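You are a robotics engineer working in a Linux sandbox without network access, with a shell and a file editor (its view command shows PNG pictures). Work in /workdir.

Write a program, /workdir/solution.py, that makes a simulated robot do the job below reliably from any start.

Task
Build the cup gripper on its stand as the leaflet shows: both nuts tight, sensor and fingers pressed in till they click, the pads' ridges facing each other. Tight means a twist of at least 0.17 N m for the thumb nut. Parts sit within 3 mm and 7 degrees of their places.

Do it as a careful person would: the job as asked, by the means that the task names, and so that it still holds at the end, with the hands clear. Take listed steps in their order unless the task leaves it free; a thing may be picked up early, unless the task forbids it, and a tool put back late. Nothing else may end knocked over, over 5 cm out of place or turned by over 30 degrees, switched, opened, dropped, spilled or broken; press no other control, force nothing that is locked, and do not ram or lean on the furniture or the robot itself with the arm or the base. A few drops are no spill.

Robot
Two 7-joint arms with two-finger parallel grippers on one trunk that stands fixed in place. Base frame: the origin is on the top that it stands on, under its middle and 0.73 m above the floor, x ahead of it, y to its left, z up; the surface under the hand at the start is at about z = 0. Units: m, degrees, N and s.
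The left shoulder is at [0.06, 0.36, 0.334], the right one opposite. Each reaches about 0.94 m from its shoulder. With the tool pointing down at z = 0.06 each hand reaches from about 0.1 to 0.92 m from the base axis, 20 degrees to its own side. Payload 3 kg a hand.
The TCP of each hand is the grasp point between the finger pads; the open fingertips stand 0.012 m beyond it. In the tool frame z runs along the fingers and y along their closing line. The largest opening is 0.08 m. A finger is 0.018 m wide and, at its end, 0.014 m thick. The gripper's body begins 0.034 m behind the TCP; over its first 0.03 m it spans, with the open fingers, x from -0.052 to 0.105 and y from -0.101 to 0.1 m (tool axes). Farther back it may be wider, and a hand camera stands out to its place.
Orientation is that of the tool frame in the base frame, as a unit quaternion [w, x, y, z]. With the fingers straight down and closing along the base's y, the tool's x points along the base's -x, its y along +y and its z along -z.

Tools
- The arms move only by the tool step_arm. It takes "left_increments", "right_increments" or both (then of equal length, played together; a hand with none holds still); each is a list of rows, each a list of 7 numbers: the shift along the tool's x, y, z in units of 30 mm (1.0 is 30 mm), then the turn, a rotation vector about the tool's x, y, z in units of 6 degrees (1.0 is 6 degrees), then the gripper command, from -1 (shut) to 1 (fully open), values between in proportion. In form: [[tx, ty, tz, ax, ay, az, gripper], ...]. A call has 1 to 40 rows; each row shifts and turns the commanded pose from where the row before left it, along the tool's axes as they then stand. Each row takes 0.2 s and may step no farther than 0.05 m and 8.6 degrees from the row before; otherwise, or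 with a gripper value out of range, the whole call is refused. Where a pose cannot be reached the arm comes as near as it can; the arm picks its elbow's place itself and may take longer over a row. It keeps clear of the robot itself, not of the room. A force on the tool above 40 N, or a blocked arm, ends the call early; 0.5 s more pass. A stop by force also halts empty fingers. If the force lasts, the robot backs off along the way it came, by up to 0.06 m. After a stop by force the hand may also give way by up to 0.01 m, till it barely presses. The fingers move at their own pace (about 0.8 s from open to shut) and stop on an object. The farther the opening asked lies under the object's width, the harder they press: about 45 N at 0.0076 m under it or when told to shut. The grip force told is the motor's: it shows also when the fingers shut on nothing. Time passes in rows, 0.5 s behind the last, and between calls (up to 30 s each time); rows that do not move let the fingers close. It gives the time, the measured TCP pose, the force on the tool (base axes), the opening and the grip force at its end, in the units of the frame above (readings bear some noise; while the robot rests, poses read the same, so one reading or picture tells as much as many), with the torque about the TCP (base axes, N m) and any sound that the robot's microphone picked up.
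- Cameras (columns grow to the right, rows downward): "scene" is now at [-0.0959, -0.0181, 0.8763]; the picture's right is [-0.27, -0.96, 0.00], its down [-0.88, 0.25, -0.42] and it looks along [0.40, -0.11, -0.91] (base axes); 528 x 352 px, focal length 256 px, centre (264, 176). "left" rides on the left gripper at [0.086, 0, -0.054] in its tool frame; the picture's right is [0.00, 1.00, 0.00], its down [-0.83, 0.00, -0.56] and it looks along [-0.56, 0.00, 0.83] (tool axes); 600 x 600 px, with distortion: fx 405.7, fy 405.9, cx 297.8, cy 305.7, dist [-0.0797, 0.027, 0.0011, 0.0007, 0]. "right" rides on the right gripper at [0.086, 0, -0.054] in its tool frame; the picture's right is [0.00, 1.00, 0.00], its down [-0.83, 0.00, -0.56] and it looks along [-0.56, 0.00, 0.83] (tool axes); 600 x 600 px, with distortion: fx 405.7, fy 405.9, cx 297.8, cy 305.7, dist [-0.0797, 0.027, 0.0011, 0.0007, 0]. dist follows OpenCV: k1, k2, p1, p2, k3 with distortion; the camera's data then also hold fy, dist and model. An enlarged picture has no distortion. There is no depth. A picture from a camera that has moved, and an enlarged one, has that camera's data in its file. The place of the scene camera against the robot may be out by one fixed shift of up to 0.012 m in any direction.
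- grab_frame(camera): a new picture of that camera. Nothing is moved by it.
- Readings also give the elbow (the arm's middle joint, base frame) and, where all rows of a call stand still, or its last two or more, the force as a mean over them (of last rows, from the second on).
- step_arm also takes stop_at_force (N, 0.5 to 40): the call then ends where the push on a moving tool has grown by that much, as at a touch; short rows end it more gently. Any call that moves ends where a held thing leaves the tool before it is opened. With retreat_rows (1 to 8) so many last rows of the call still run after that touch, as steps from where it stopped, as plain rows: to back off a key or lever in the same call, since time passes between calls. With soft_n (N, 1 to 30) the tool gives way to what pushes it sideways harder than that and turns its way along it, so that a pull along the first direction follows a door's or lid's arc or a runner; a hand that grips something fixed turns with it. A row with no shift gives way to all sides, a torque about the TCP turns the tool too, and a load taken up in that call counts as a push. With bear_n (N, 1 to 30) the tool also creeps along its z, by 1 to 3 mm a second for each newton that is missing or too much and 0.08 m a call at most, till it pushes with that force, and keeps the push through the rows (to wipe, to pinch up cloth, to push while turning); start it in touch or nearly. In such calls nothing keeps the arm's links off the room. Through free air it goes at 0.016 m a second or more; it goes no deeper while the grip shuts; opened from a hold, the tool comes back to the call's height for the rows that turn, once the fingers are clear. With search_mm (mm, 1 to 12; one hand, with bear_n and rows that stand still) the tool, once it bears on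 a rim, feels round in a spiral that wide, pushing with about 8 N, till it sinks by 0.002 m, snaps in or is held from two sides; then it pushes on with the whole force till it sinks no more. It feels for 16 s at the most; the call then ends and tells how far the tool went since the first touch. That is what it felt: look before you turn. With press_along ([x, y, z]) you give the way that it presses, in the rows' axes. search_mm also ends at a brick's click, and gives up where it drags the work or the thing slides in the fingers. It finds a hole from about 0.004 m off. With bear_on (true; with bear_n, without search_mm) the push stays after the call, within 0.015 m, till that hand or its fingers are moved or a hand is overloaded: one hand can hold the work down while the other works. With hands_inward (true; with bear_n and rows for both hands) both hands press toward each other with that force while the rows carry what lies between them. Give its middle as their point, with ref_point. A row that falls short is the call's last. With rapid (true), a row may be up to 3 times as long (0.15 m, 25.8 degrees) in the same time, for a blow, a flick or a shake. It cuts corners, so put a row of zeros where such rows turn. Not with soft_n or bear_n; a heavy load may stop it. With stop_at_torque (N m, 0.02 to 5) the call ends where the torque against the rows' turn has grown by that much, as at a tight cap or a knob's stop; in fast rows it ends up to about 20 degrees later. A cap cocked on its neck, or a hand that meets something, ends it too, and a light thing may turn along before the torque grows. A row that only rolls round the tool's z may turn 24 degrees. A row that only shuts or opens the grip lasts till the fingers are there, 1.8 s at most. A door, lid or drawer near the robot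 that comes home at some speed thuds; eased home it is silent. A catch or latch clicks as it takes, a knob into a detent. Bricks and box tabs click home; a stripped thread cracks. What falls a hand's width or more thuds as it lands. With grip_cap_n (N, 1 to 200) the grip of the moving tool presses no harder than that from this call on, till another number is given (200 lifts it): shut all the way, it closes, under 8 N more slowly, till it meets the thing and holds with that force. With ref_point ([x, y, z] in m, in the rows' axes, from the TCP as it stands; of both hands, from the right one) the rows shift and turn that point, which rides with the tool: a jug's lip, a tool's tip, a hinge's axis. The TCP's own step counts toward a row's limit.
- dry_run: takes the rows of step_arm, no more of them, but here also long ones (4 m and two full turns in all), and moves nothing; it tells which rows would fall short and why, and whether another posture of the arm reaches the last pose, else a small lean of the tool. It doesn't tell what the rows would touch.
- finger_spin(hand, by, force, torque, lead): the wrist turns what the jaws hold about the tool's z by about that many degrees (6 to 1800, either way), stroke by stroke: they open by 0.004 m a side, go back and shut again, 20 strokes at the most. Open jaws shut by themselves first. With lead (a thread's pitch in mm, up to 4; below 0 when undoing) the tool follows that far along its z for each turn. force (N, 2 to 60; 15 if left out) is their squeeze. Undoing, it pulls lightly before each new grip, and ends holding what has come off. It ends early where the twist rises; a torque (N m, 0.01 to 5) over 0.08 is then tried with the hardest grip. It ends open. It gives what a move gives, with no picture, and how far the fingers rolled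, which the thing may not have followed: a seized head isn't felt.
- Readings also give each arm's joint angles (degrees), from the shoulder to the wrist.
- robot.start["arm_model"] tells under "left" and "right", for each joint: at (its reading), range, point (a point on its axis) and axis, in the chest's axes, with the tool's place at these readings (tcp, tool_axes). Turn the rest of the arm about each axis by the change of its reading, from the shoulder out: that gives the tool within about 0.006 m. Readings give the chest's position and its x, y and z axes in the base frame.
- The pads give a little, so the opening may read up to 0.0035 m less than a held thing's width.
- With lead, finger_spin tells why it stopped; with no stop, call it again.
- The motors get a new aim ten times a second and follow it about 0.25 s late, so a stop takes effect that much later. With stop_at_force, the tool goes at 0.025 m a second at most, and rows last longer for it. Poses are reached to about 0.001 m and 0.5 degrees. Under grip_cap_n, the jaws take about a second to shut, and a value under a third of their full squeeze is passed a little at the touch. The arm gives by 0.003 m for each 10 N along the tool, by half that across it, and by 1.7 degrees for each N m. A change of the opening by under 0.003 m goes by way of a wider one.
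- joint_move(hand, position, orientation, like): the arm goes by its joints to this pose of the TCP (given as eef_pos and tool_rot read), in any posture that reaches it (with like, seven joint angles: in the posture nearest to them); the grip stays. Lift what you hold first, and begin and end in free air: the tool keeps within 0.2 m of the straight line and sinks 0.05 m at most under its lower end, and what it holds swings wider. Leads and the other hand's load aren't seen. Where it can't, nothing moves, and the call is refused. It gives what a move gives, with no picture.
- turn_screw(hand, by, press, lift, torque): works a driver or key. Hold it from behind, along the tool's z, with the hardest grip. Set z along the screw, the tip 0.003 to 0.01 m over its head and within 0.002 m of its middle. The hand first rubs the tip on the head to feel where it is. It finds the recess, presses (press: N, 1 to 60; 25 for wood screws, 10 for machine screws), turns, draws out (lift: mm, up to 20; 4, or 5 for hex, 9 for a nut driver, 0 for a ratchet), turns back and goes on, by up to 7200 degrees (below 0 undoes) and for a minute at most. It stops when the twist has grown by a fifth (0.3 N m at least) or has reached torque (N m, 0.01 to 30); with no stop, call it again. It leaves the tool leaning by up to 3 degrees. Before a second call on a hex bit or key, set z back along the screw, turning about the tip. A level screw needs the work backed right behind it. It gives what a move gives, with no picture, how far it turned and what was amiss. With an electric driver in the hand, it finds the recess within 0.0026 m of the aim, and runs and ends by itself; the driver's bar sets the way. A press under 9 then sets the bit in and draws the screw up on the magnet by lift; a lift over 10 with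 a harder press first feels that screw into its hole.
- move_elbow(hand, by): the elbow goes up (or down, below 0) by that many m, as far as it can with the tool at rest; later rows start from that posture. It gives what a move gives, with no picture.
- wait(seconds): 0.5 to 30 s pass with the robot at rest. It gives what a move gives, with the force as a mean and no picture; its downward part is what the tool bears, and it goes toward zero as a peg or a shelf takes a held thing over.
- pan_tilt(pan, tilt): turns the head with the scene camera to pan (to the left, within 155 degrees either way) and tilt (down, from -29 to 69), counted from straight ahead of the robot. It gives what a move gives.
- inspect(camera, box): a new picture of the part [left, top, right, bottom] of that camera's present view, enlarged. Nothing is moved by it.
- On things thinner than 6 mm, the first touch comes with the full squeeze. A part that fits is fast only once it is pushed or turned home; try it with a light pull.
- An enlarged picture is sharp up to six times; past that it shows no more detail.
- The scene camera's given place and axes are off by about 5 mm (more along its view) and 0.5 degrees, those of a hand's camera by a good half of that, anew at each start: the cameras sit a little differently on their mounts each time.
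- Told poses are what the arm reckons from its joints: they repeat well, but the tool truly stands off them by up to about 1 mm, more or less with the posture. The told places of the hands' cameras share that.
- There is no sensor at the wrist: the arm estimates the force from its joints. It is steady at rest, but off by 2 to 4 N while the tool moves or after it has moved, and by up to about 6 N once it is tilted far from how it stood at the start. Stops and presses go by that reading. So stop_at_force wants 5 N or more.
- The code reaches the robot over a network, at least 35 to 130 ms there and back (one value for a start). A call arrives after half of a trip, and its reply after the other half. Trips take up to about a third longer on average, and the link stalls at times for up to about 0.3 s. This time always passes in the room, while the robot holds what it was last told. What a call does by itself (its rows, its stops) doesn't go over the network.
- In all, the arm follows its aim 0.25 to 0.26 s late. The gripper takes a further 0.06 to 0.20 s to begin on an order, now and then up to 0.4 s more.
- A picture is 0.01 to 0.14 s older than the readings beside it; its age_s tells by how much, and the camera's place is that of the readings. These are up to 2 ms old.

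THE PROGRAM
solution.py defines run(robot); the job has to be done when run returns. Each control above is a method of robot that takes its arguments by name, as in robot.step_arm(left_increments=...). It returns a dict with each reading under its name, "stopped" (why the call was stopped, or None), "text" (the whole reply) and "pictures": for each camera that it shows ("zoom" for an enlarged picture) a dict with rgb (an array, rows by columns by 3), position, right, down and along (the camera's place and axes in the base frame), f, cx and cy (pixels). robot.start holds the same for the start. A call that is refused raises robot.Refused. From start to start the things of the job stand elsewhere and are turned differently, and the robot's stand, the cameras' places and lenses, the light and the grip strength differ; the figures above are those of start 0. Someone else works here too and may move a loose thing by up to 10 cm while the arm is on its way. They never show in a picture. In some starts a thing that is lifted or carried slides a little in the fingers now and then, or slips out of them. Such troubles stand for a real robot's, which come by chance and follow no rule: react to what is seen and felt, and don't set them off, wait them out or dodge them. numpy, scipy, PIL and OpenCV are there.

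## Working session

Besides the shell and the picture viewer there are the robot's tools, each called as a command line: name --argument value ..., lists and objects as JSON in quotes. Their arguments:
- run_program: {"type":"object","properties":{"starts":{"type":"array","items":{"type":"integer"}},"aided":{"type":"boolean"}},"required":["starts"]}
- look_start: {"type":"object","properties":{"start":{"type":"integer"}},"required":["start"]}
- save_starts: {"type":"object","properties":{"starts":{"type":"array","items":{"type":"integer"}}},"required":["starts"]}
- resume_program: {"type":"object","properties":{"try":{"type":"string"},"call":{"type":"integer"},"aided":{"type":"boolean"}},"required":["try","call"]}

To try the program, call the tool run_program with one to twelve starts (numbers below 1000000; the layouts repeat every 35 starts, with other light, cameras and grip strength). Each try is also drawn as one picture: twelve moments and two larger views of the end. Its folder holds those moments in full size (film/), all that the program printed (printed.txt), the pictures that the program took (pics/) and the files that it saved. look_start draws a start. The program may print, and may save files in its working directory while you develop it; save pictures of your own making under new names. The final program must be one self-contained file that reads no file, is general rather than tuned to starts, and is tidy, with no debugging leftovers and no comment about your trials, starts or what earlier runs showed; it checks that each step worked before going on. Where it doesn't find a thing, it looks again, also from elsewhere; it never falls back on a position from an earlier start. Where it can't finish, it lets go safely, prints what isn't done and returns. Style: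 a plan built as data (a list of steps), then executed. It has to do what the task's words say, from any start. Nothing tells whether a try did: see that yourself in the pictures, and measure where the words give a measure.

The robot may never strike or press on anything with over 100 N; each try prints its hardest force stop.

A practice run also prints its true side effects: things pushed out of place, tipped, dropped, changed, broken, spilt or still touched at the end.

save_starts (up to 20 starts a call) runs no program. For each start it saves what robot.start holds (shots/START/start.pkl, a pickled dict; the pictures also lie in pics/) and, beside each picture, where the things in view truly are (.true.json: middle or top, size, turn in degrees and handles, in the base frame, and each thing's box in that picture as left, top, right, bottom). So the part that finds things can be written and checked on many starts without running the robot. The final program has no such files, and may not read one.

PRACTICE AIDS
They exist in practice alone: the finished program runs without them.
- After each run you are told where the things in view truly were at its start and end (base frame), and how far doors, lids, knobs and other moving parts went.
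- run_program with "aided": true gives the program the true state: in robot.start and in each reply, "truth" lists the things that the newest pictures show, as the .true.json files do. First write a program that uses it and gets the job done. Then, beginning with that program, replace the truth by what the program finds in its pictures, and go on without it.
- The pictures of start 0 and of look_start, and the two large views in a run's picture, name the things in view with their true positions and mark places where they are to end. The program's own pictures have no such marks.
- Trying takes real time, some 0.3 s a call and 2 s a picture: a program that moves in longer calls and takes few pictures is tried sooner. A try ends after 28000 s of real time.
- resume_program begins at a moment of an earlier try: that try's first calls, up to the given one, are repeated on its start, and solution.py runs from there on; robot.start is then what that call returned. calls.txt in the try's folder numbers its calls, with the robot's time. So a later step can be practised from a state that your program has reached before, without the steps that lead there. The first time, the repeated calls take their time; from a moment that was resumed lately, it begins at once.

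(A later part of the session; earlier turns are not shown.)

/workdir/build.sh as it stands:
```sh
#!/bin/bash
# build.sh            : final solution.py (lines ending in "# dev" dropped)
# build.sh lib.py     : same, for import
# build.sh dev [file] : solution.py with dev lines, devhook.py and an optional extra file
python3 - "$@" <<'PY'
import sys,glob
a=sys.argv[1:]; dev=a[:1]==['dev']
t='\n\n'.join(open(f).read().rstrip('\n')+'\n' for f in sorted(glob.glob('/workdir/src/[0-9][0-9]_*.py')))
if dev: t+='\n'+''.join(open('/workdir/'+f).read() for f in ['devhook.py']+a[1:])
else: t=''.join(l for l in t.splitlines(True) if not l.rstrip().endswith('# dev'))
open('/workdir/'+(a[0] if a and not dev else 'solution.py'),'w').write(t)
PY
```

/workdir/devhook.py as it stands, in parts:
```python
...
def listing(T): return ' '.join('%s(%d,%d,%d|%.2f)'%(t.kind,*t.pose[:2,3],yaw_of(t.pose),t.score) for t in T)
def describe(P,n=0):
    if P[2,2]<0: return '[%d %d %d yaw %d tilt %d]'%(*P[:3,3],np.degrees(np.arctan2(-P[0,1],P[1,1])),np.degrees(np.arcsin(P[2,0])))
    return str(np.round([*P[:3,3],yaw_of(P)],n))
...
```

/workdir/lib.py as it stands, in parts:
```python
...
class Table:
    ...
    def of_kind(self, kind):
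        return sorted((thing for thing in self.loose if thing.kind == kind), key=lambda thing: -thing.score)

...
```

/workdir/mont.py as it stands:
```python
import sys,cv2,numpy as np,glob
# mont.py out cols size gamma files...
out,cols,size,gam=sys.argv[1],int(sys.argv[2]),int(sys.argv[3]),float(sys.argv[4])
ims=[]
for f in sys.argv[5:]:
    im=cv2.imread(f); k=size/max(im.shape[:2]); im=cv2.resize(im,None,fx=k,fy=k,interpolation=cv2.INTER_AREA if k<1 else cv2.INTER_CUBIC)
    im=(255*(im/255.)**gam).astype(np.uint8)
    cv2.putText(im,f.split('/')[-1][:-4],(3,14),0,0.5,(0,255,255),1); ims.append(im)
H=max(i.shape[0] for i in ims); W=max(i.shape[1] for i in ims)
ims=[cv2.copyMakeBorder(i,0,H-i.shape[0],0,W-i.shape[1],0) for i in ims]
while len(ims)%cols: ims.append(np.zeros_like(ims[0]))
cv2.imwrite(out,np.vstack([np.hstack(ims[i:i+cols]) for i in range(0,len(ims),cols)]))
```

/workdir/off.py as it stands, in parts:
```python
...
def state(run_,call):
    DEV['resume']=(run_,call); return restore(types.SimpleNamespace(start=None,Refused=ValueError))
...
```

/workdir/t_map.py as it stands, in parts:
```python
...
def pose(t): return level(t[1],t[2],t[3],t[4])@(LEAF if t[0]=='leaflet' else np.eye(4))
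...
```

```bash
cd /workdir && cat src/75*; cat devhook.py x.py lg.sh off.py
```

```text
# ---------------------------------------------------------------- building

TIGHT = 0.17
STROKE = 55.0
RUN_DOWN = 16
NUT_OPENING = 28.0
STAND_DOUBT = (0.6, 0.6, 0.25, 0.08, 0.08, 0.2)
TROUBLES = Setback, ValueError, cv2.error
NUDGES = [(0, 0), (0.9, 0), (-0.9, 0), (0, 0.9), (0, -0.9)]


class Builder(Handler):
    """Fits the parts and fastens them. `holds` tells by kind and side with which arm and pose a part was let go."""

    def __init__(self, robot, steps):
        super().__init__(robot, steps)
        self.holds = collections.defaultdict(dict)

    # ---- looking at the stand

    def refit_stand(self, arm, views):
        table = self.table
        runners = [thing.solid for thing in table.assembly if RUNS[thing.kind]]
        table.stand = fit([(view, screens + runners) for view, screens in views], table.firm, arm.stand, STAND_DOUBT)

    def sight_built(self, part, views):
        """The pose in the base frame at which a built part shows now, and how well."""
        table = self.table
        others = [thing.seen_from(table.stand).solid for thing in table.built if thing is not part]
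        expected = table.stand @ (part.seat if RUNS[part.kind] else part.pose)
        pose, score = fit_along([(view, screens + others) for view, screens in views], part.shape, expected,
                                (0.7, 0.7, 0, 0, 0, 0.7), RUNS[part.kind])
        trace("  sight", part.kind, describe(table.stand, 2), "off seat", offset(table.stand @ part.seat, pose)[[0, 1, 5]], round(score, 2))  # dev
        show("hover", views[-1][0], [Thing(part.kind, pose)], views[-1][1] + others)  # dev
        table.note_run(part, inv(table.stand) @ pose)
        return pose, score

    # ---- fitting

    def go_beside(self, arm, step, seat):
        """Takes the load to where the camera can look past it at the stand."""
        above = lifted(self.table.stand @ seat, step.entry + 30) @ inv(arm.load.pose)
        asides = [frame(way * self.table.stand[:3, 1]) @ above for way in (-step.aside, step.aside)]
        obstacles = self.table.obstacles(arm)
        for pose in sorted(asides, key=lambda pose: strain(arm, obstacles, pose)):
            with contextlib.suppress(NoWay):
                return self.travel(arm, pose, onward=above)
        return self.travel(arm, above)

    def aim_at(self, arm, step, seat):
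        """Brings the load over the seat. Gives the seat's pose as the camera shows it; None if the load has slid."""
        table, load, held = self.table, arm.load, arm.load.pose
        self.go_beside(arm, step, seat)
        self.check_load(arm)
        if not near(held, load.pose, 1.5, 3):
            return None
        views = [(arm.look(apply(table.stand, table.firm.corners)), arm.screens())]
        self.refit_stand(arm, views)
        show("aside", views[0][0], table.assembly, views[0][1])  # dev
        hover = lifted(table.stand @ seat, step.entry + 6) @ inv(load.pose)
        if not (arm.move(lifted(hover, 24), lifted(hover, 10)) and arm.move(hover, stride=4, stop_at_force=12)):
            raise Setback(f"the {step.kind} did not get over its seat")
        corners = np.vstack([apply(table.stand @ seat, load.shape.corners), load.seen_from(arm.pose).corners])
        view = arm.look(corners, 12)
        self.check_load(arm, view)
        if not near(held, load.pose, 1.5, 3):
            arm.move(lifted(hover, 24), stride=10)
            return None
        views.append((view, arm.screens()))
        self.refit_stand(arm, views)
        base = min((thing for thing in table.built if thing.kind == step.onto), key=lambda thing: gap(thing.seat, seat))
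        return self.sight_built(base, views)[0] @ inv(base.seat) @ seat

    def lower(self, arm, step, seat, drop):
        """Lowers the load into the seat, till it is `drop` above it. Tells whether it got there."""
        tool, enough = seat @ inv(arm.load.pose), drop + step.snap + 1.8
        arm.clicked = False
        if not arm.settle(lifted(tool, step.entry + 2)):
            return arm.clicked
        aim = lifted(arm.aim, -step.entry - 2)
        if arm.move(lifted(aim, max(step.entry - 5, drop + 0.3)), stride=1.5, stop_at_force=14):
            trace("  entered", arm.pose[:3, 3] - tool[:3, 3], arm.force)  # dev
            if step.entry - 5 > drop:
                arm.move(lifted(aim, drop + 0.3), stride=4 if step.entry > 25 else 1.5, stop_at_force=14)
        trace("  lowered", arm.pose[:3, 3] - tool[:3, 3], arm.force)  # dev
        if arm.still_holds() and arm.pose[2, 3] - tool[2, 3] > max(step.entry - 3, enough):
            arm.bear_down(10, search_mm=3)
            trace("  searched", arm.pose[:3, 3] - tool[:3, 3], arm.force)  # dev
        return arm.still_holds() and arm.pose[2, 3] - tool[2, 3] < enough

    def fit_load(self, arm, step):
        """Fits the load and lets go of it. Gives its seat, or None where it cannot be fitted as it is held."""
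        table, nudges = self.table, list(NUDGES)
        for _ in range(ATTEMPTS):
            fitting = best_fitting(arm, arm.load, step, table, table.obstacles(arm))
            if fitting is None or not nudges:
                break
            trace("  fitting", describe(fitting.seat), fitting.drop, round(fitting.cost))  # dev
            with contextlib.suppress(NoWay):
                seat = self.aim_at(arm, step, fitting.seat)
                if seat is None:
                    continue
                seat = frame((*table.stand[:2, :2] @ nudges.pop(0), 0)) @ seat
                if self.lower(arm, step, seat, fitting.drop):
                    checkpoint(self, "lowered", locals())  # dev
                    if step.fasten:
                        step.fasten(self, arm, seat)
                    self.holds[step.kind][fitting.seat[0, 3] > 0] = arm, arm.aim
                    self.let_go(arm)
                    return fitting.seat
                self.check_grip(arm)
                fail_fast("not lowered")  # dev
                if not arm.move(lifted(seat, step.entry + 15) @ inv(arm.load.pose), stride=5, stop_at_force=25):
                    raise Setback(f"the {step.kind} is stuck")
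        return None

    def verify(self, arm, step, seat):
        """Looks whether the part sits in its seat, if need be from other sides too, and if so counts it as built."""
        table, shape = self.table, SHAPES[step.kind]
        view = arm.look(apply(table.stand @ seat, shape.corners), 35)
        self.refit_stand(arm, [(view, arm.screens() + [(shape, table.stand @ seat)])])
        screens = arm.screens() + [thing.solid for thing in table.assembly]
        pose, score = fit_along([(view, screens)], shape, table.stand @ seat,
                                (1, 1, 0.7, 0.5, 0.5, 2 if LOOKS[step.kind].period > 90 else 0), RUNS[step.kind])
        trace("  seat", offset(table.stand @ seat, pose), round(score, 2), "stand", describe(table.stand, 2))  # dev
        show("seat", view, [Thing(step.kind, pose)], screens)  # dev
        if score > 0.3 and is_seated(step.kind, table.stand @ seat, pose):
            table.add_built(step.kind, seat, inv(table.stand) @ pose)
        else:
            print(f"{step.name}: the {step.kind} does not show in its seat")
            fail_fast("not in seat")  # dev
            self.account_for(Thing(step.kind, table.stand @ seat), fastened=True)

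    # ---- fastening

    @staticmethod
    def stroke(arm, centre):
        """Grips the nut anew and turns it clockwise. Once it is tight, the fingers slip on it."""
        if arm.set_opening(NUT_OPENING) and arm.roll(centre, -STROKE) and arm.set_opening(0):
            if arm.width < NUT_OPENING - 9:
                raise Setback("the nut is not between the fingers")
            arm.roll(lifted(centre, -1), STROKE)

    def tighten(self, arm, centre):
        """Turns the nut till it takes a twist well above what is asked, and once more. Tells if it was slack."""
        for tried in range(6):
            self.stroke(arm, centre)
            if arm.set_opening(NUT_OPENING) and arm.roll(centre, 0) and arm.feels_twist(1.3 * TIGHT):
                self.stroke(arm, centre)
                arm.set_opening(NUT_OPENING)
                arm.roll(centre, 0)
                return tried > 0
        raise Setback("the nut does not get tight")

    def screw_down(self, arm, seat):
        centre = GRIPS["nut"][0].tool(Thing("nut", seat), yaw_of(inv(seat) @ arm.aim @ POINTING_DOWN), 0)
        arm.roll(arm.aim, STROKE)
        for _ in range(RUN_DOWN):
            self.stroke(arm, centre)
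        self.tighten(arm, centre)

    def come_back(self, arm, tool, opening):
        """Brings the open jaws round a part that they have fitted."""
        self.travel(arm, backed(tool, 50), opening)
        if not (arm.move(backed(tool, 30), stride=10) and arm.move(tool, stride=4, stop_at_force=12)):
            raise Setback("the fingers met something on the way to the stand")

    def retighten(self):
        """A nut that is turned down eases the other one, so they are tried by turns till one was not slack."""
        nuts = list(self.holds["nut"].values())

        def turn():
            arm, centre = nuts[0]
            self.come_back(arm, centre, NUT_OPENING + 4)
            nuts[:] = nuts[::-1] if self.tighten(arm, centre) else []
            arm.back_off()

        for _ in range(6):
            self.attempt("checking the nuts", turn)
            if not nuts:
                return
        raise Setback("the nuts do not both stay tight")

    def press_home(self, arm, _):
        arm.bear_down(8)
        self.check_grip(arm)

    def click_home(self, arm, _):
        for force in (10, 18, 28):
            if not arm.clicked:
                self.check_grip(arm)
                arm.bear_down(force)
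        if not arm.clicked:
            raise Setback(f"the {arm.load.kind} did not click")

    # ---- setting the slides

    def pad_runs(self):
        """Looks across the rail. Gives, by side, how far each pad stands off its place along it."""
        table, arm = self.table, self.active or self.arms[0]
        across = wrap(yaw_of(table.stand) + 90 - arm.chain.bearing(table.stand), 180)
        for turn, tilt in itertools.product((0, -25, 25), (10, 30)):
            with contextlib.suppress(NoWay):
                self.travel(arm, arm.vantage(apply(table.stand, (0, 0, 140)), across + turn, tilt, 230), FULL_OPENING)
                views = [(arm.look(np.vstack([thing.corners for thing in table.assembly])), arm.screens())]
                self.refit_stand(arm, views)
                pads = [thing for thing in table.built if thing.kind == "pad"]
                if all(self.sight_built(pad, views)[1] > 0.4 for pad in pads):
                    return {pad.seat[0, 3] > 0: pad.pose[0, 3] - pad.seat[0, 3] for pad in pads}
        raise Setback("the pads do not show on the fingers")

    def shift_pad(self, side, distance):
        """Takes hold of a pad and moves it along the rail, with its finger and its slide."""
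        (arm, tool), opening = self.holds["pad"][side], GRIPS["pad"][0].width + 10
        self.come_back(arm, tool, opening)
        arm.set_opening(0)
        arm.move(frame(distance * self.table.stand[:3, 0]) @ arm.aim, stride=1, stop_at_force=15)
        trace("  shifted", round(distance, 1), (inv(self.table.stand) @ arm.pose - inv(self.table.stand) @ tool)[:3, 3], arm.force)  # dev
        arm.set_opening(opening)
        arm.back_off()

    def set_slides(self):
        """The work may have made a slide creep along the rail. If so, it is put back."""
        for allowed in (1.3, 1.3, 1.5, 1.7, 2.0, 2.3):
            checkpoint(self, "slides")  # dev
            side, creep = max(self.pad_runs().items(), key=lambda item: abs(item[1]))
            if abs(creep) < allowed:
                return
            self.attempt("setting the slides", lambda: self.shift_pad(side, -creep))
        raise Setback("a slide does not stay in its place")

    # ---- setbacks

    def account_for(self, stray, fastened=False):
        """Looks for a stray part. It counts as built if it sits in its seat as it should, and else as loose."""
        table, step = self.table, self.table.steps[stray.kind]
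        part = self.track_down(stray)
        if part is None:
            return
        pose, period = inv(table.stand) @ part.pose, LOOKS[part.kind].period
        for seat in table.open_seats(step) if fastened or not step.fasten else ():
            yaw = yaw_of(inv(seat) @ pose)
            seat = seat @ level(yaw=min(step.turns, key=lambda turn: abs(wrap(turn - yaw))) if period > 90 else yaw)
            if is_seated(part.kind, seat, pose):
                table.add_built(part.kind, seat, pose)
                return
        table.merge([part], table.loose)

    def recover(self, stray):
        """Brings the working hand into free air after a setback, and looks for a part that has gone astray."""
        arm = self.active
        low = arm is not None and arm.aim[2, 3] < 200
        if arm and arm.load:
            if not arm.still_holds() or low and not arm.move(lifted(arm.aim, 45), stride=5, stop_at_force=20):
                stray = arm.load.seen_from(arm.pose)
                self.let_go(arm)
        elif low:
            arm.set_opening(max(arm.opening, arm.width + RELEASE * (arm.opening == 0)))
            here, behind = (self.table.obstacles(arm).hand_room(backed(arm.aim, way), arm.width) for way in (0, 50))
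            if behind >= min(here, 0):
                arm.back_off()
        if stray:
            self.account_for(stray)

    def attempt(self, name, action):
        """Does the action; after a setback, or a picture that could not be made sense of, gets ready for a new try."""
        try:
            action()
        except TROUBLES as trouble:
            print(f"{name}: {trouble}")
            fail_fast(trouble)  # dev
            with contextlib.suppress(*TROUBLES):
                self.recover(getattr(trouble, "stray", None))

    # ---- the steps of the plan

    def hand_with(self, choose):
        """The arm that holds a part; if none does, one is picked first."""
        return self.active if self.active and self.active.load else self.pick(choose)

    def advance(self, step):
        """Fetches a part of the step and fits it; or else moves it, or what is in its way, to a better place.

        Parts that cannot be taken as they seem to lie are forgotten, so that they are sought anew."""
        def choose():
            parts = self.table.of_kind(step.kind)[:self.table.expected[step.kind]]
            return (self.useful_grasp(parts) or self.any_grasp(parts)
                    or next(filter(None, map(self.clearing_grasp, parts)), None))

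        try:
            arm = self.hand_with(choose)
        except NoWay:
            self.table.loose = [thing for thing in self.table.loose if thing.kind != step.kind]
            raise
        stage = self.stage(arm.load)
        seat = self.fit_load(arm, stage) if stage.kind == step.kind else None
        if seat is None:
            self.put_down(arm)
        elif stage is step:
            self.verify(arm, step, seat)
        else:
            self.table.loose.append(Thing(step.kind, self.table.stand @ seat, EXAMINED))

    def add_parts(self, step):
        table, searches = self.table, [LOOKOUTS, MORE_LOOKOUTS] * 3
        for arm in self.arms:
            arm.shunned.clear()
        for _ in range(ATTEMPTS * len(step.seats)):
            if not table.open_seats(step):
                return
            checkpoint(self, step.kind)  # dev
            if table.of_kind(step.kind) or self.active and self.active.load:
                self.attempt(step.name, lambda: self.advance(step))
            elif searches:
                self.attempt(step.name, lambda: self.search_table([step.kind], searches.pop(0)))
            else:
                raise Setback(f"no {step.kind} is to be seen")
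        if table.open_seats(step):
            raise Setback("it did not work in many attempts")

    def will_be_shut_in(self, part):
        """Whether the part gets harder to take once the parts before it are on the stand."""
        table = self.table
        earlier = list(itertools.takewhile(lambda kind: kind != part.kind, table.steps))
        more = [Thing(kind, table.stand @ seat) for kind in earlier for seat in table.open_seats(table.steps[kind])]
        gone = [thing for thing in table.loose if thing.kind in earlier]
        tier = next((tier for tier in TIERS if self.any_grasp([part], [tier], gone)), None)
        return tier is not None and not self.any_grasp([part], [tier], gone, more)

    def make_room(self):
        """Moves parts that lie close to the stand away while they can still be reached."""
        table = self.table

        def choose():
            return self.any_grasp([thing for thing in table.loose if thing.kind in GRIPS and thing.kind != "finger"
                                   and gap(thing.pose, table.stand) < 190 and self.will_be_shut_in(thing)])

        for _ in range(ATTEMPTS):
            if not (self.active and self.active.load or choose()):
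                return
            checkpoint(self, "room")  # dev
            self.attempt("making room", lambda: self.put_down(self.hand_with(choose)))

    def withdraw(self):
        """Leaves what is still held on the table, and takes the hand away."""
        for _ in range(3):
            if self.active and self.active.load:
                self.attempt("letting go", lambda: self.put_down(self.active))
        for _ in range(2):
            self.attempt("withdrawing", self.park)

# ---- dev hooks
import pickle,os,sys,time,traceback
np.set_printoptions(precision=2,suppress=True,linewidth=220)
DEV=dict(n=0,calls=0,fast=False,resume=None,t=0,after=None,keep=False,step=0,seen=set())
LOG=open('log.txt','w'); TRUTH=open('truth.txt','w')
def trace(*a): print('%4d'%DEV['t'],*a,file=LOG,flush=True)
def listing(T): return ' '.join('%s(%d,%d,%d|%.2f)'%(t.kind,*t.pose[:2,3],yaw_of(t.pose),t.score) for t in T)
def describe(P,n=0):
    if P[2,2]<0: return '[%d %d %d yaw %d tilt %d]'%(*P[:3,3],np.degrees(np.arctan2(-P[0,1],P[1,1])),np.degrees(np.arcsin(P[2,0])))
    return str(np.round([*P[:3,3],yaw_of(P)],n))
def sound(arm): return [l for l in arm.text.split('\n') if 'sound' in l.lower() or 'hear' in l.lower()]
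def show(tag,view,things,screens=()):
    im=(255*(view.rgb[:,:,::-1]/255.)**.7).astype('u1').copy()
    for k,t in enumerate(things):
        px=view.outline(t.shape,t.pose,list(screens)+[o.solid for o in things if o is not t and len(things)<20 and tag=='aside'])[1]
        for u,v in px: cv2.circle(im,(int(round(u*16)),int(round(v*16))),12,(255,0,255),-1,cv2.LINE_AA,4)
        if tag=='round' and len(px): cv2.putText(im,'%s %.2f'%(t.kind,t.score),tuple(int(c) for c in px.mean(0)),0,.45,(0,255,255),1,cv2.LINE_AA)
    DEV['n']+=1; name='o%03d_%s_%s'%(DEV['n'],tag,things[0].kind if tag not in('round','aside') else '')
    cv2.imwrite(name+'.jpg',im); trace('   #',name)
    if tag!='round' or DEV['keep']: pickle.dump((dict(jpg=cv2.imencode('.png' if DEV['keep'] else '.jpg',view.rgb,[1,95])[1],f=view.f,cx=view.centre[0]+.5,cy=view.centre[1]+.5),view.pose,[(t.kind,t.pose) for t in things],[(next((k for k in SHAPES if SHAPES[k] is b),None) or ('trunk' if b in TRUNK.values() else float(2*b.solids[0].outline[:,1].max())),p) for b,p in screens]),open(name+'.pkl','wb'))
class Counted:
    def __init__(s,robot): s.r=robot; s.start=robot.start; s.Refused=robot.Refused
    def __getattr__(s,name):
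        def f(**k):
            DEV['calls']+=1; r=getattr(s.r,name)(**k); DEV['t']=r.get('time',DEV['t'])
            for t in r.get('truth') or []:
                key=(t['name'],*np.round(np.array(t['centre'])/.004),round(t['tilt']/10))
                if key not in DEV['seen']: DEV['seen'].add(key); print('%4d'%DEV['t'],t['name'],np.round(np.array(t['centre'])*1000,1),t['yaw'],t['tilt'],file=TRUTH,flush=True)
            extra={k:v for k,v in r.items() if not k.startswith(('left','right','chest','head','every row','stopped')) and 'times;' not in k and 'stops so far' not in k and k not in('stopped','text','time','pictures','truth')}
            if extra: trace('   EXTRA',name,extra)
            elif name!='dry_run' and any(w in r.get('text','') for w in ('click','thud','crack')): trace('   TEXT',r['text'][:150],r['text'][-150:])
            return r
        return f
def flat(x):
    if isinstance(x,Thing): return ('T',type(x).__name__,{k:flat(v) for k,v in vars(x).items()})
    if isinstance(x,Grip): return ('G',vars(x))
    return [flat(y) for y in x] if isinstance(x,list) else x
def unflat(x):
    if isinstance(x,tuple) and x[0]=='T': return globals()[x[1]](**{k:unflat(v) for k,v in x[2].items()})
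    if isinstance(x,tuple) and x[0]=='G': return Grip(**{k:v for k,v in x[1].items() if k!='x'})
    return [unflat(y) for y in x] if isinstance(x,list) else x
def checkpoint(b,tag,loc=None):
    for a in b.arms: a.call('wait',seconds=.5) if a is b.active and tag=='lowered' else None
    trace('== checkpoint',tag,'call',DEV['calls'])
    pickle.dump(dict(table={k:flat(v) for k,v in vars(b.table).items() if k!='steps'},arms=[{k:flat(v) for k,v in vars(a).items() if k not in('robot','chain','reply')} for a in b.arms],
      active=b.active and b.active.name,step=DEV['step'],holds={k:{s:(a.name,c) for s,(a,c) in d.items()} for k,d in b.holds.items()},model=DEV['start'],seat=loc and loc.get('seat'),fseat=loc and loc['fitting'].seat),open('state%d.pkl'%DEV['calls'],'wb'))
    if DEV.get('until')==tag or DEV.get('until')==(tag,loc and loc['step'].kind): raise SystemExit
def fail_fast(e):
    trace('SETBACK',e)
    if isinstance(e,Exception) and not isinstance(e,Setback): trace('CRASH',traceback.format_exc())
    DEV['setbacks']=DEV.get('setbacks',0)+1
    if DEV['fast'] or DEV['setbacks']>DEV.get('most',9): raise SystemExit
def restore(robot):
    run_,call=DEV['resume']; S=pickle.load(open('/workdir/runs/%s/state%d.pkl'%(run_,call),'rb'))
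    robot.start=DEV['start']=S['model']; b=Builder(robot,[s for s in PLAN if isinstance(s,Step)]); DEV['calls']=call
    vars(b.table).update({k:unflat(v) for k,v in S['table'].items()})
    for a,d in zip(b.arms,S['arms']): vars(a).update({k:unflat(v) for k,v in d.items()})
    arm={a.name:a for a in b.arms}
    b.active=arm.get(S['active']); b.S=S; b.holds.update({k:{s:(arm[n],c) for s,(n,c) in d.items()} for k,d in S.get('holds',{}).items()}); b.holds['nut'].update({i:(arm[n],c) for i,(n,c) in enumerate(S.get('nuts',[]))})
    if 'step' in S: DEV['step']=S['step']
    else:
        for t in b.table.built[1:]: b.table.expected[t.kind]-=1
        DEV['step']=next(i for i,s in enumerate(PLAN) if isinstance(s,Step) and b.table.open_seats(s))
    for a in b.arms: a.stand=a.stand if a.stand is not None else level(359.8,-149.4,0,90)
    return b
def resumed(robot):
    if not DEV['resume']: return None
    b=restore(robot)
    if DEV['after']: DEV['after'](b)
    return b
real_run=run
def run(robot):
    robot=Counted(robot)
    if robot.start['time']<1: DEV['resume']=None
    if DEV['resume']: robot.start=pickle.load(open('/workdir/runs/%s/state%d.pkl'%DEV['resume'],'rb'))['model']
    DEV['start']={k:v for k,v in robot.start.items() if k!='truth'}
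    try: real_run(robot)
    except SystemExit: pass
    except Exception: trace('CRASH',traceback.format_exc()); print('crash',traceback.format_exc()[-600:])
    finally: trace('end',DEV['calls'])
DEV.update(fast=False,keep=False,most=40)
#!/bin/bash
# lg.sh run from to
awk -v a=${2:-0} -v b=${3:-99999} '$1+0>=a && $1+0<=b' runs/$1/log.txt | grep -v '  #' | grep -v ' dry ' | cut -c1-${W:-190} | uniq
# offline access to a checkpoint: b=state(run,call)
import os,types,pickle
os.chdir('/tmp'); src=open('/workdir/lib.py').read()+open('/workdir/devhook.py').read(); exec(src); os.chdir('/workdir')
def state(run_,call):
    DEV['resume']=(run_,call); return restore(types.SimpleNamespace(start=None,Refused=ValueError))
def shot(path):
    p,pose,things,sc=pickle.load(open(path,'rb')); p['rgb']=cv2.imdecode(p['jpg'],1)
    return View(p,pose),[Thing(k,P) for k,P in things],[(SHAPES[k] if k in SHAPES else TRUNK['left'] if k=='trunk' else jaws(round(-k)),P) for k,P in sc]
```

```bash
cd /workdir && ./lg.sh 034_start377 1200 1700 | head -70; echo; ./lg.sh 034_start378 0 200 | head -30
```

```text
1205   seat [ 0.05 -0.15 -0.08  0.06 -0.01  0.  ] 0.87 stand [360.34 149.45   0.09  90.  ]
1246    EXTRA finger_spin {'fingers rolled': 1.0, 'strokes': 2}
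1246   spin the twist at the wrist rose to the torque asked for 1.0
1257 == checkpoint sensor call 924
1257 grasp right sensor(406,-235,0|0.90) [406 -235 26 yaw 75 tilt 0] 0 28.0 76
1269   close 0.6 [ 0.01  0.21 -0.26  0.   -0.   -0.  ] 0.9
1271   took shut [ 0.25  0.19 -0.    0.   -0.   -0.  ] w 12.8 bias [ 0.09  0.33 -0.01  0.58 -0.17  0.  ] 0.84
1275   load [ 0.06  0.01 -0.05 -0.03 -0.08 -0.  ] 0.84
1275   fitting [  0.   0. 100. -75.] 0.0 0
1279    EXTRA step_arm {'heard': 'thud'}
1279    stop right stopped in row 13 (right hand): the held thing left the tool; the commanded pose is now the measured one [ 50.33 -21.16   7.76   0.26   0.06   1.78]
1279 SETBACK the right hand was stopped on its way
1306   located sensor(488,118,-15|0.64) [-0.88  0.47  0.    7.18] 3 [436.72  99.13   0.   436.72  99.13 135.  ] 15
1306 == checkpoint sensor call 963
1306 SETBACK no way to take the part was found
1306 == checkpoint sensor call 963
1339 == checkpoint sensor call 987
1339 SETBACK no way to take the part was found
1339 == checkpoint sensor call 987
1374 == checkpoint sensor call 1015
1374 SETBACK no way to take the part was found
1374 == checkpoint sensor call 1015
1405 == checkpoint sensor call 1039
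1405 SETBACK no way to take the part was found
1405 == checkpoint sensor call 1039
1440 == checkpoint sensor call 1067
1440 SETBACK no way to take the part was found
1440 == checkpoint sensor call 1067
1471 == checkpoint sensor call 1091
1471 SETBACK no way to take the part was found
1471 == checkpoint sensor call 1091
1508 == checkpoint sensor call 1120
1508 SETBACK no way to take the part was found
1508 == checkpoint sensor call 1120
1508 SETBACK no sensor is to be seen
1523 end 1122

  10    EXTRA grab_frame {'taken': ''}
  48 cal left 5 [-0.41 -2.47 -6.16  0.09  0.18 -0.22 -4.67  4.12  0.1   0.01 -0.01  0.28] 9.5
 133 cal right 5 [-2.02 -1.2   2.08 -0.39  0.1   0.24  2.2   0.79  0.26  0.01  0.02 -0.13] 8.7
 164 leaflet [691.9  149.27] [ 5.06 -0.38 -1.82  0.    0.3   0.  ]
 164 found slide(419,-96,157|0.68) pad(392,-169,164|0.80) rail(241,32,83|0.63) pad(267,-243,132|0.64) nut(318,-183,0|0.61) slide(146,-107,-163|0.64) motor(349,476,79|0.70) cover(494,326,14|0
 164 missing []
 164 == checkpoint disc call 108
 164 grasp right disc(160,206,106|0.44) [161 206 16 yaw 166 tilt -12] 0 72.0 97
```

```bash
cd /workdir && W=700 ./lg.sh 034_start378 160 170 | head; ./lg.sh 034_start378 170 3000 | grep -n -E 'SETBACK|located|put|sensor|thud' | head -70; ls runs/034_start378 | head -5; grep -n 'o[0-9]*_locate' runs/034_start377/log.txt
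```

```text
 164 leaflet [691.9  149.27] [ 5.06 -0.38 -1.82  0.    0.3   0.  ]
 164 found slide(419,-96,157|0.68) pad(392,-169,164|0.80) rail(241,32,83|0.63) pad(267,-243,132|0.64) nut(318,-183,0|0.61) slide(146,-107,-163|0.64) motor(349,476,79|0.70) cover(494,326,14|0.67) stop(394,549,86|0.75) holder(533,-158,85|0.46) sensor(347,75,0|0.68) stop(179,533,85|0.67) finger(536,-96,87|0.56) notebook(656,619,102|0.31) nut(458,-8,0|0.57) finger(528,-220,86|0.47) pinion(409,373,0|0.57) sensor(350,75,0|0.53) ring(381,248,7|0.44) disc(160,206,106|0.44)
 164 missing []
 164 == checkpoint disc call 108
 164 grasp right disc(160,206,106|0.44) [161 206 16 yaw 166 tilt -12] 0 72.0 97
89: 493 SETBACK the slide is not between the fingers
90: 558   located slide(171,-196,-166|0.58) [ 0.01  0.06  1.   -0.71] 3 [ 113.1  -117.13    0.    113.1  -117.13  135.  ] 6
91: 587   located slide(171,-195,-166|0.72) [-0. -0.  1.  0.] 3 [ 147.14 -201.64    0.    212.05 -149.41  135.  ] 3
140: 735    EXTRA step_arm {'heard': 'thud'}
142: 735 SETBACK the left hand was stopped on its way
143: 757   located cover(488,292,-2|0.72) [0. 0. 1. 0.] 3 [478.57 243.21   0.   478.57 243.21 135.  ] 10
181:1014 SETBACK the left hand was stopped on its way
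182:1054   located nut(329,-189,31|0.72) [ 0.92 -0.39 -0.07 11.96] 3 [ 318.09 -180.92    0.    318.09 -180.92  135.  ] 4
189:1088   put nut(290,-120,-41|0.60) [-0.  0.  1.  0.] [290 -122 22 yaw -67 tilt 50]
209:1316 == checkpoint sensor call 917
210:1316 SETBACK no way to take the part was found
211:1332 == checkpoint sensor call 920
212:1401   located sensor(568,586,-167|0.17) [ 0.58 -0.82 -0.05 14.71] 3 [567.81 573.85   0.   497.19 534.65 135.  ] 3
213:1426   located sensor(571,589,-16|0.17) [ 0.14 -0.74  0.66 22.32] 3 [563.38 601.09   0.   476.69 593.49 135.  ] 3
214:1445   located sensor(679,680,76|0.28) [ -0.42   0.67  -0.62 143.22] 3 [708.18 623.14   0.   680.13 659.63 135.  ] 2
215:1468   located sensor(610,676,-102|0.21) [ -0.96  -0.06  -0.27 141.47] 3 [558.59 669.34   0.   597.55 702.37 135.  ] 1
216:1482 == checkpoint sensor call 1042
217:1581   located sensor(34,31,-59|0.22) [-0.52 -0.36  0.78  9.49] 2 [ 41.51  -7.09   0.   130.81  53.85 135.  ] 1
218:1600   located sensor(600,-69,-2|0.22) [ 0.88 -0.47  0.02  5.17] 3 [ 595.14  -75.76    0.    490.02 -107.1   135.  ] 2
219:1630   located sensor(384,193,-175|0.18) [-0.6   0.8   0.02 70.  ] 3 [406.09 204.79   0.   378.76 266.7  135.  ] 5
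220:1654   located sensor(349,74,172|0.48) [-0. -0.  1.  0.] 3 [402.56  84.89   0.   419.29 182.47 135.  ] 8
221:1654 == checkpoint sensor call 1162
222:1654 SETBACK no way to take the part was found
223:1654 == checkpoint sensor call 1162
224:1733   located sensor(571,553,-166|0.16) [ 0.88 -0.47 -0.01  7.84] 3 [677.69 552.81   0.   572.69 424.47 135.  ] 5
225:1749   located sensor(693,622,54|0.33) [ 0.03  0.67 -0.74 36.8 ] 3 [714.72 628.7    0.   605.48 597.61 135.  ] 2
226:1775   located sensor(344,71,23|0.35) [ 0.12 -0.01 -0.99 33.2 ] 3 [333.31 125.6    0.   553.31 386.41 135.  ] 13
227:1775 == checkpoint sensor call 1263
228:1775 SETBACK no way to take the part was found
229:1775 == checkpoint sensor call 1263
230:1877   located sensor(313,184,-50|0.13) [-0.53  0.52  0.67  3.76] 3 [328.85 200.55   0.   328.47 263.82 135.  ] 16
231:1898   located sensor(349,74,111|0.43) [-0.  0.  1.  0.] 3 [348.75  88.78   0.   292.98  83.14 135.  ] 11
232:1898 == checkpoint sensor call 1357
233:1898 SETBACK no way to take the part was found
234:1898 == checkpoint sensor call 1357
235:1986   located sensor(656,563,-41|0.20) [ 0.33  0.05 -0.94 62.82] 3 [680.49 553.55   0.   574.28 425.12 135.  ] 7
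236:2003   located sensor(596,351,-77|0.27) [-0.17  0.28  0.94 18.69] 3 [602.95 367.44   0.   519.68 294.04 135.  ] 0
237:2028   located sensor(554,570,35|0.19) [-0.32 -0.48  0.82 70.74] 3 [358.12 536.05   0.   567.93 590.62 135.  ] 2
238:2051   located sensor(594,542,-130|0.26) [ 0.52  0.1  -0.85 42.06] 3 [598.22 533.32   0.   531.65 465.11 135.  ] 7
239:2051 == checkpoint sensor call 1474
240:2051 grasp left sensor(311,87,0|0.24) [310 85 35 yaw -135 tilt 45] 0 28.0 119
241:2075 SETBACK no way to take the part was found
242:2091 == checkpoint sensor call 1482
243:2192   located sensor(43,31,42|0.24) [-0.44  0.46  0.77 23.85] 2 [ 41.03  16.95   0.   130.94  69.3  135.  ] 2
244:2229   located sensor(537,-223,142|0.12) [-0.51 -0.17  0.84 60.91] 3 [ 566.08 -225.74    0.    471.7  -203.52  135.  ] 8
245:2273   located sensor(350,74,0|0.34) [ 0.01 -0.02  1.   -2.08] 3 [293.38 132.17   0.   349.83   6.05 135.  ] 10
246:2295   located sensor(364,80,-112|0.26) [-0.42  0.57 -0.7  33.74] 3 [350.55  75.23   0.   350.55  75.23 135.  ] 10
247:2322   located sensor(349,74,0|0.46) [0. 0. 1. 0.] 3 [342.33 105.92   0.   425.85  70.34 135.  ] 12
248:2322 == checkpoint sensor call 1629
249:2322 SETBACK no way to take the part was found
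250:2322 == checkpoint sensor call 1629
251:2322 SETBACK no sensor is to be seen
calls.txt
film
film.png
log.txt
o001_stand_stand.jpg
340: 438    # o090_locate_slide
341: 438    # o091_locate_slide
342: 438    # o092_locate_slide
350: 464    # o093_locate_slide
351: 464    # o094_locate_slide
352: 464    # o095_locate_slide
825:1037    # o184_locate_nut
826:1037    # o185_locate_nut
827:1037    # o186_locate_nut
1003:1306    # o202_locate_sensor
1004:1306    # o203_locate_sensor
1005:1306    # o204_locate_sensor
```

```bash
cd /workdir && export OMP_NUM_THREADS=1 && ./build.sh lib.py && ls runs/034_start377/state*.pkl | tail -12 && python3 mont.py /tmp/m.png 3 500 1 runs/034_start377/o202_locate_sensor.jpg runs/034_start377/o203_locate_sensor.jpg runs/034_start377/o204_locate_sensor.jpg && cat > t_a.py <<'E'
from off import *
import time
b=state('034_start377',963); T=b.table
print(listing(T.loose), T.leaflet.pose[:3,3], describe(T.stand))
for t in T.of_kind('sensor'): print(t.pose, t.middle)
# the checkpoint may be after forgetting
E
python3 t_a.py
```

```text
runs/034_start377/state562.pkl
runs/034_start377/state567.pkl
runs/034_start377/state596.pkl
runs/034_start377/state626.pkl
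runs/034_start377/state631.pkl
runs/034_start377/state662.pkl
runs/034_start377/state745.pkl
runs/034_start377/state790.pkl
runs/034_start377/state819.pkl
runs/034_start377/state924.pkl
runs/034_start377/state963.pkl
runs/034_start377/state987.pkl
pad(482,-271,29|0.91) pad(509,76,-171|0.84) notebook(662,618,102|0.45) holder(465,-135,89|0.53) finger(465,-197,90|0.68) finger(465,-72,91|0.46) pad(500,86,103|0.48) [667.79 110.18   0.2 ] [360. 149.   0.  90.]
```

View /tmp/m.png

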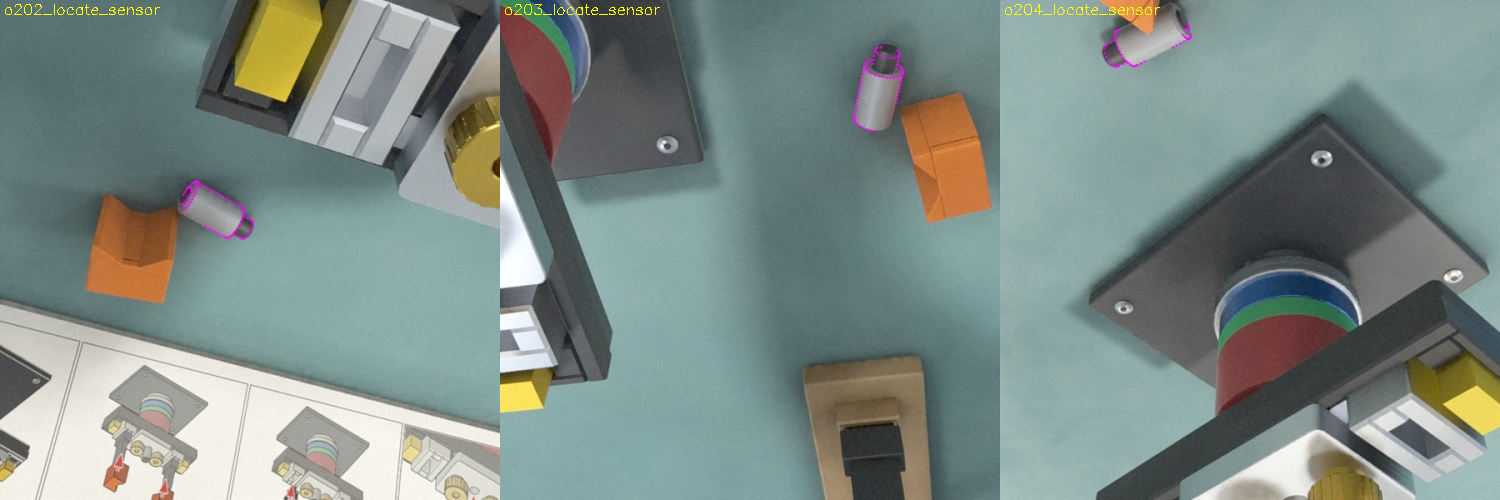

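```bash
cd /workdir && ./lg.sh 034_start370 490 760 | head -80; grep -E 'o[0-9]+_(seat|held|load|second|first|hover)_' runs/034_start370/log.txt | awk '$1>500 && $1<700'
```

```text
 493   load [-0.05  0.07  0.06  0.02 -0.13 -0.01] 0.79
 497   load [-0.    0.02  0.05  0.12 -0.05 -0.  ] 0.78
 497   sight rail [360.51 -49.06  -0.3   89.9 ] off seat [ 0.06 -0.08 -0.26] 0.84
 498    miss [ 0.21 -0.11  0.53]
 500   entered [-0.19  0.19  5.63] [ 0.4 -0.3 -0.2]
 501   lowered [-0.09 -0.01  0.83] [ 1.6  0.5 -0.6]
 502 == checkpoint lowered call 405
 507   seat [ 0.27  0.34  0.13 -0.08  0.01 -0.04] 0.79 stand [360.34 -49.28  -0.02  89.85]
 507 == checkpoint stop call 410
 507 grasp left stop(505,168,-2|0.60) [503 168 24 yaw -2 tilt 0] 0 34.0 57
 518   close 0.99 [ 0.12 -0.01  0.18  0.    0.    0.03] 0.24
 518 SETBACK the stop is not between the fingers
 535   located stop(535,228,-174|0.89) [-0.01  1.   -0.   12.52] 3 [504.24 168.65   0.   504.24 168.65 135.  ] 3
 535 == checkpoint stop call 438
 535 grasp left stop(368,244,1|0.64) [372 244 26 yaw 1 tilt 12] 0 34.0 81
 548   close 0.99 [ 0.06  0.06 -0.32 -0.   -0.   -0.01] 0.96
 550   took shut [ 0.19 -0.02  0.01  0.    0.   -0.5 ] w 19.6 bias [-0.24  0.01  0.31 -0.02 -0.11  0.04] 0.97
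 554   load [-0.1   0.03  0.09  0.01 -0.31 -0.03] 0.97
 554   fitting [-72.   0.  88. 180.] 0.0 12
 559   load [-0.19  0.04  0.17  0.01 -0.39 -0.04] 0.99
 563   load [ 0.11  0.02 -0.06  0.01  0.09 -0.02] 0.96
 563   sight rail [360.65 -49.03  -0.07  89.98] off seat [-0.13  0.09 -0.07] 0.89
 564    miss [ 0.27 -0.31 -0.34]
 566   entered [-0.03 -0.01  6.46] [1.1 0.6 1. ]
 567   lowered [-0.03 -0.11  0.26] [ 1.7  0.  -0.6]
 568 == checkpoint lowered call 468
 573   seat [ 0.1  -0.01  0.23 -0.03 -0.04  0.24] 0.86 stand [360.8  -49.09  -0.03  89.95]
 573 == checkpoint stop call 473
 573 grasp left stop(535,228,-174|2.00) [533 247 18 yaw 95 tilt 36] 0 26.0 112
 588   close 0.93 [-0.14 -0.57 -0.07  0.    0.11  0.  ] 0.97
 590   took shut [-0.13  0.   -0.12  0.    0.13  0.  ] w 11.2 bias [ 0.    0.24 -0.1   0.3   0.02  0.05] 0.97
 594   load [-0.23  0.04  0.16 -0.05 -0.18 -0.02] 0.97
 594   load [-0.23  0.04  0.16 -0.04 -0.19 -0.02] 0.97
 594   put stop(470,240,-145|0.60) [ 0. -0.  1.  0.] [471 237 29 yaw 124 tilt -34]
 610   load [-0.38  0.07  0.33 -0.04 -0.32  0.04] 0.95
 620 == checkpoint stop call 503
 620 grasp left stop(470,240,-145|0.60) [472 241 24 yaw -145 tilt 0] 0 34.0 57
 632   close 0.92 [ 0.67  0.13 -0.97  0.   -0.    0.04] 0.96
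 634   took shut [ 0.53  0.63  0.01 -0.    0.    0.1 ] w 21.1 bias [-0.32  0.08  0.26  0.15 -0.09 -0.04] 0.92
 638   load [-0.1  -0.05  0.1  -0.07 -0.4  -0.  ] 0.92
 638   fitting [ 72.   0.  88. 180.] 0.0 0
 641   load [ 0.02 -0.02  0.03 -0.11 -0.13  0.02] 0.95
 645   load [ 0.13 -0.02 -0.11 -0.08  0.29  0.  ] 0.93
 645   sight rail [360.45 -49.02  -0.05  89.89] off seat [ 0.07 -0.17  0.04] 0.71
 646    miss [ 1.16 -0.54  0.43]
 649   entered [ 0.96 -0.64  6.43] [-0.5 -0.2  2.1]
 650   lowered [0.56 0.16 1.23] [0.4 1.5 3.4]
 652 == checkpoint lowered call 534
 656   seat [-0.18  0.15 -0.05 -0.   -0.01 -0.3 ] 0.38 stand [360.46 -49.32  -0.12  89.97]
 656 == checkpoint cover call 539
 656 grasp left cover(363,151,11|0.79) [363 151 14 yaw -168 tilt 0] 0 66.0 78
 667   close 0.95 [ 0.14 -0.1   0.15 -0.    0.   -0.  ] 0.96
 670   took shut [-0.09 -0.04 -0.    0.    0.   -0.01] w 51.7 bias [-0.28  0.01 -0.14  0.11  0.38  0.01] 0.97
 674   load [-0.23 -0.01  0.15  0.03 -0.06 -0.01] 0.9
 674   fitting [ 0.  0. 99.  0.] 0.0 0
 678   load [-0.15  0.02  0.08 -0.06  0.02 -0.07] 0.87
 682   load [-0.26  0.01  0.16  0.04 -0.04  0.02] 0.94
 682   sight stand [360.42 -48.9   -0.    89.92] off seat [ 0.07 -0.04 -0.06] 0.83
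 683    miss [ 0.4  -0.    0.26]
 685   entered [ 0.7  -0.4  11.36] [-0.2  0.4  0.7]
 687   lowered [ 0.4  -0.7   0.26] [ 0.4  0.6 -0.6]
 688 == checkpoint lowered call 569
 693   seat [-0.54 -0.44 -0.28  0.02 -0.07  0.12] 0.85 stand [360.49 -49.    -0.05  89.97]
 693 == checkpoint nut call 574
 693 grasp left nut(257,-78,0|0.64) [257 -78 16 yaw -15 tilt 0] 0 36.0 57
 705   close 0.95 [-0.2   0.08  0.34 -0.   -0.    0.  ] 0.95
 708   took shut [-0.14  0.14  0.01 -0.   -0.   -0.  ] w 21.7 bias [-0.03  0.    0.07 -0.1  -0.31 -0.  ] 0.93
 711   load [-0.02 -0.05 -0.01  0.03 -0.1  -0.  ] 0.88
 711   fitting [  20.    0.  109. -165.] 0.0 3
 715   load [-0.13 -0.02  0.04 -0.05 -0.17  0.  ] 0.88
 719   load [-0.14 -0.02  0.03  0.01 -0.22  0.  ] 0.87
 719   sight stand [360.41 -49.16  -0.26  90.1 ] off seat [-0.33  0.09 -0.12] 0.64
 721    miss [ 0.28 -0.33 -0.22]
 722   entered [0.08 0.17 4.68] [-1.8  4.6 10.5]
 723   lowered [ 0.08 -0.03  4.58] [-1.6  3.5 10.3]
 724 == checkpoint lowered call 604
 507    # o112_seat_slide
 512    # o114_first_stop
 518    # o115_second_stop
 541    # o120_first_stop
 548    # o121_second_stop
 550    # o122_held_stop
 554    # o123_load_stop
 559    # o124_load_stop
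 563    # o126_load_stop
 563    # o127_hover_rail
 573    # o128_seat_stop
 582    # o130_first_stop
 588    # o131_second_stop
 590    # o132_held_stop
 594    # o133_load_stop
 594    # o134_load_stop
 610    # o136_load_stop
 625    # o138_first_stop
 632    # o139_second_stop
 634    # o140_held_stop
 638    # o141_load_stop
 641    # o142_load_stop
 645    # o144_load_stop
 645    # o145_hover_rail
 656    # o146_seat_stop
 661    # o148_first_cover
 667    # o149_second_cover
 670    # o150_held_cover
 674    # o151_load_cover
 678    # o152_load_cover
 682    # o154_load_cover
 682    # o155_hover_stand
 693    # o156_seat_cover
 699    # o158_first_nut
```

```bash
cd /workdir && ./lg.sh 034_start360 1150 1560 | head -100
```

```text
1159   seat [ 0.13  0.12 -0.18  0.02 -0.01 -0.  ] 0.9 stand [360.16 -49.55  -0.23  90.13]
1159 == checkpoint nut call 834
1159 grasp left nut(272,-353,0|0.64) [272 -353 16 yaw -165 tilt 0] 0 36.0 90
1175   close 0.94 [-0.16  0.02 -0.3  -0.    0.   -0.  ] 0.95
1177   took shut [ 0.09 -0.08  0.01 -0.    0.    0.  ] w 21.6 bias [ 0.    0.    0.1  -0.08  0.4   0.  ] 0.94
1180 SETBACK the nut slipped out
1184    stop left time: 1184.8
1184 == checkpoint nut call 858
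1280   located nut(323,-353,-93|0.66) [-0.99  0.1   0.05 10.4 ] 3 [ 313.03 -359.64    0.    301.36 -290.61  135.  ] 3
1280 == checkpoint nut call 920
1280 grasp left nut(323,-353,-93|2.00) [311 -357 15 yaw -157 tilt -12] 0 36.0 88
1293   close 0.76 [ 1.08 -0.09  1.   -0.83  1.21  0.08] 0.78
1296   took shut [ 0.21 -0.44  0.56 -1.47  0.78  1.49] w 21.6 bias [ 0.02  0.02  0.11 -0.08  0.16  0.01] 0.8
1300   load [-0.1   0.07  0.09 -0.02  0.13 -0.03] 0.76
1300   load [-0.1   0.06  0.06 -0.03  0.28 -0.04] 0.8
1300   put nut(326,-304,50|0.60) [-1.   -0.   -0.   11.55] [317 -297 15 yaw 140 tilt -10]
1303    stop left stopped in row 7 (left hand): the held thing left the tool; the commanded pose is now the measured one [  8.73  17.73  -0.94  -3.99   0.43 -27.02]
1303 SETBACK the left hand was stopped on its way
1355   located nut(336,-280,128|0.01) [ -0.59  -0.01  -0.81 116.47] 3 [ 325.66 -325.37    0.    325.66 -325.37  135.  ] 4
1400   located nut(414,-355,-101|0.65) [-0.8  -0.6  -0.04 11.67] 3 [ 422.15 -362.56    0.    439.61 -293.67  135.  ] 3
1400 == checkpoint nut call 985
1400 grasp left nut(414,-355,-101|2.00) [421 -356 25 yaw 170 tilt 24] 0 37.01655628222454 121
1437   close 0.8 [ 2.15  1.5  -0.32 -0.16  0.33  0.07] 0.66
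1440   took shut [-0.51  0.61  0.82  1.47  0.58  0.09] w 0.0 bias [ 0.    0.   -0.06 -0.01  0.02  0.  ] 0.72
1440 SETBACK the nut did not come up
1444 == checkpoint nut call 1007
1444 SETBACK no nut is to be seen
1444 SETBACK the left hand has no way there
1478    stop left time: 1478.6
1478 SETBACK the left hand has no way there
1480 end 1011
```

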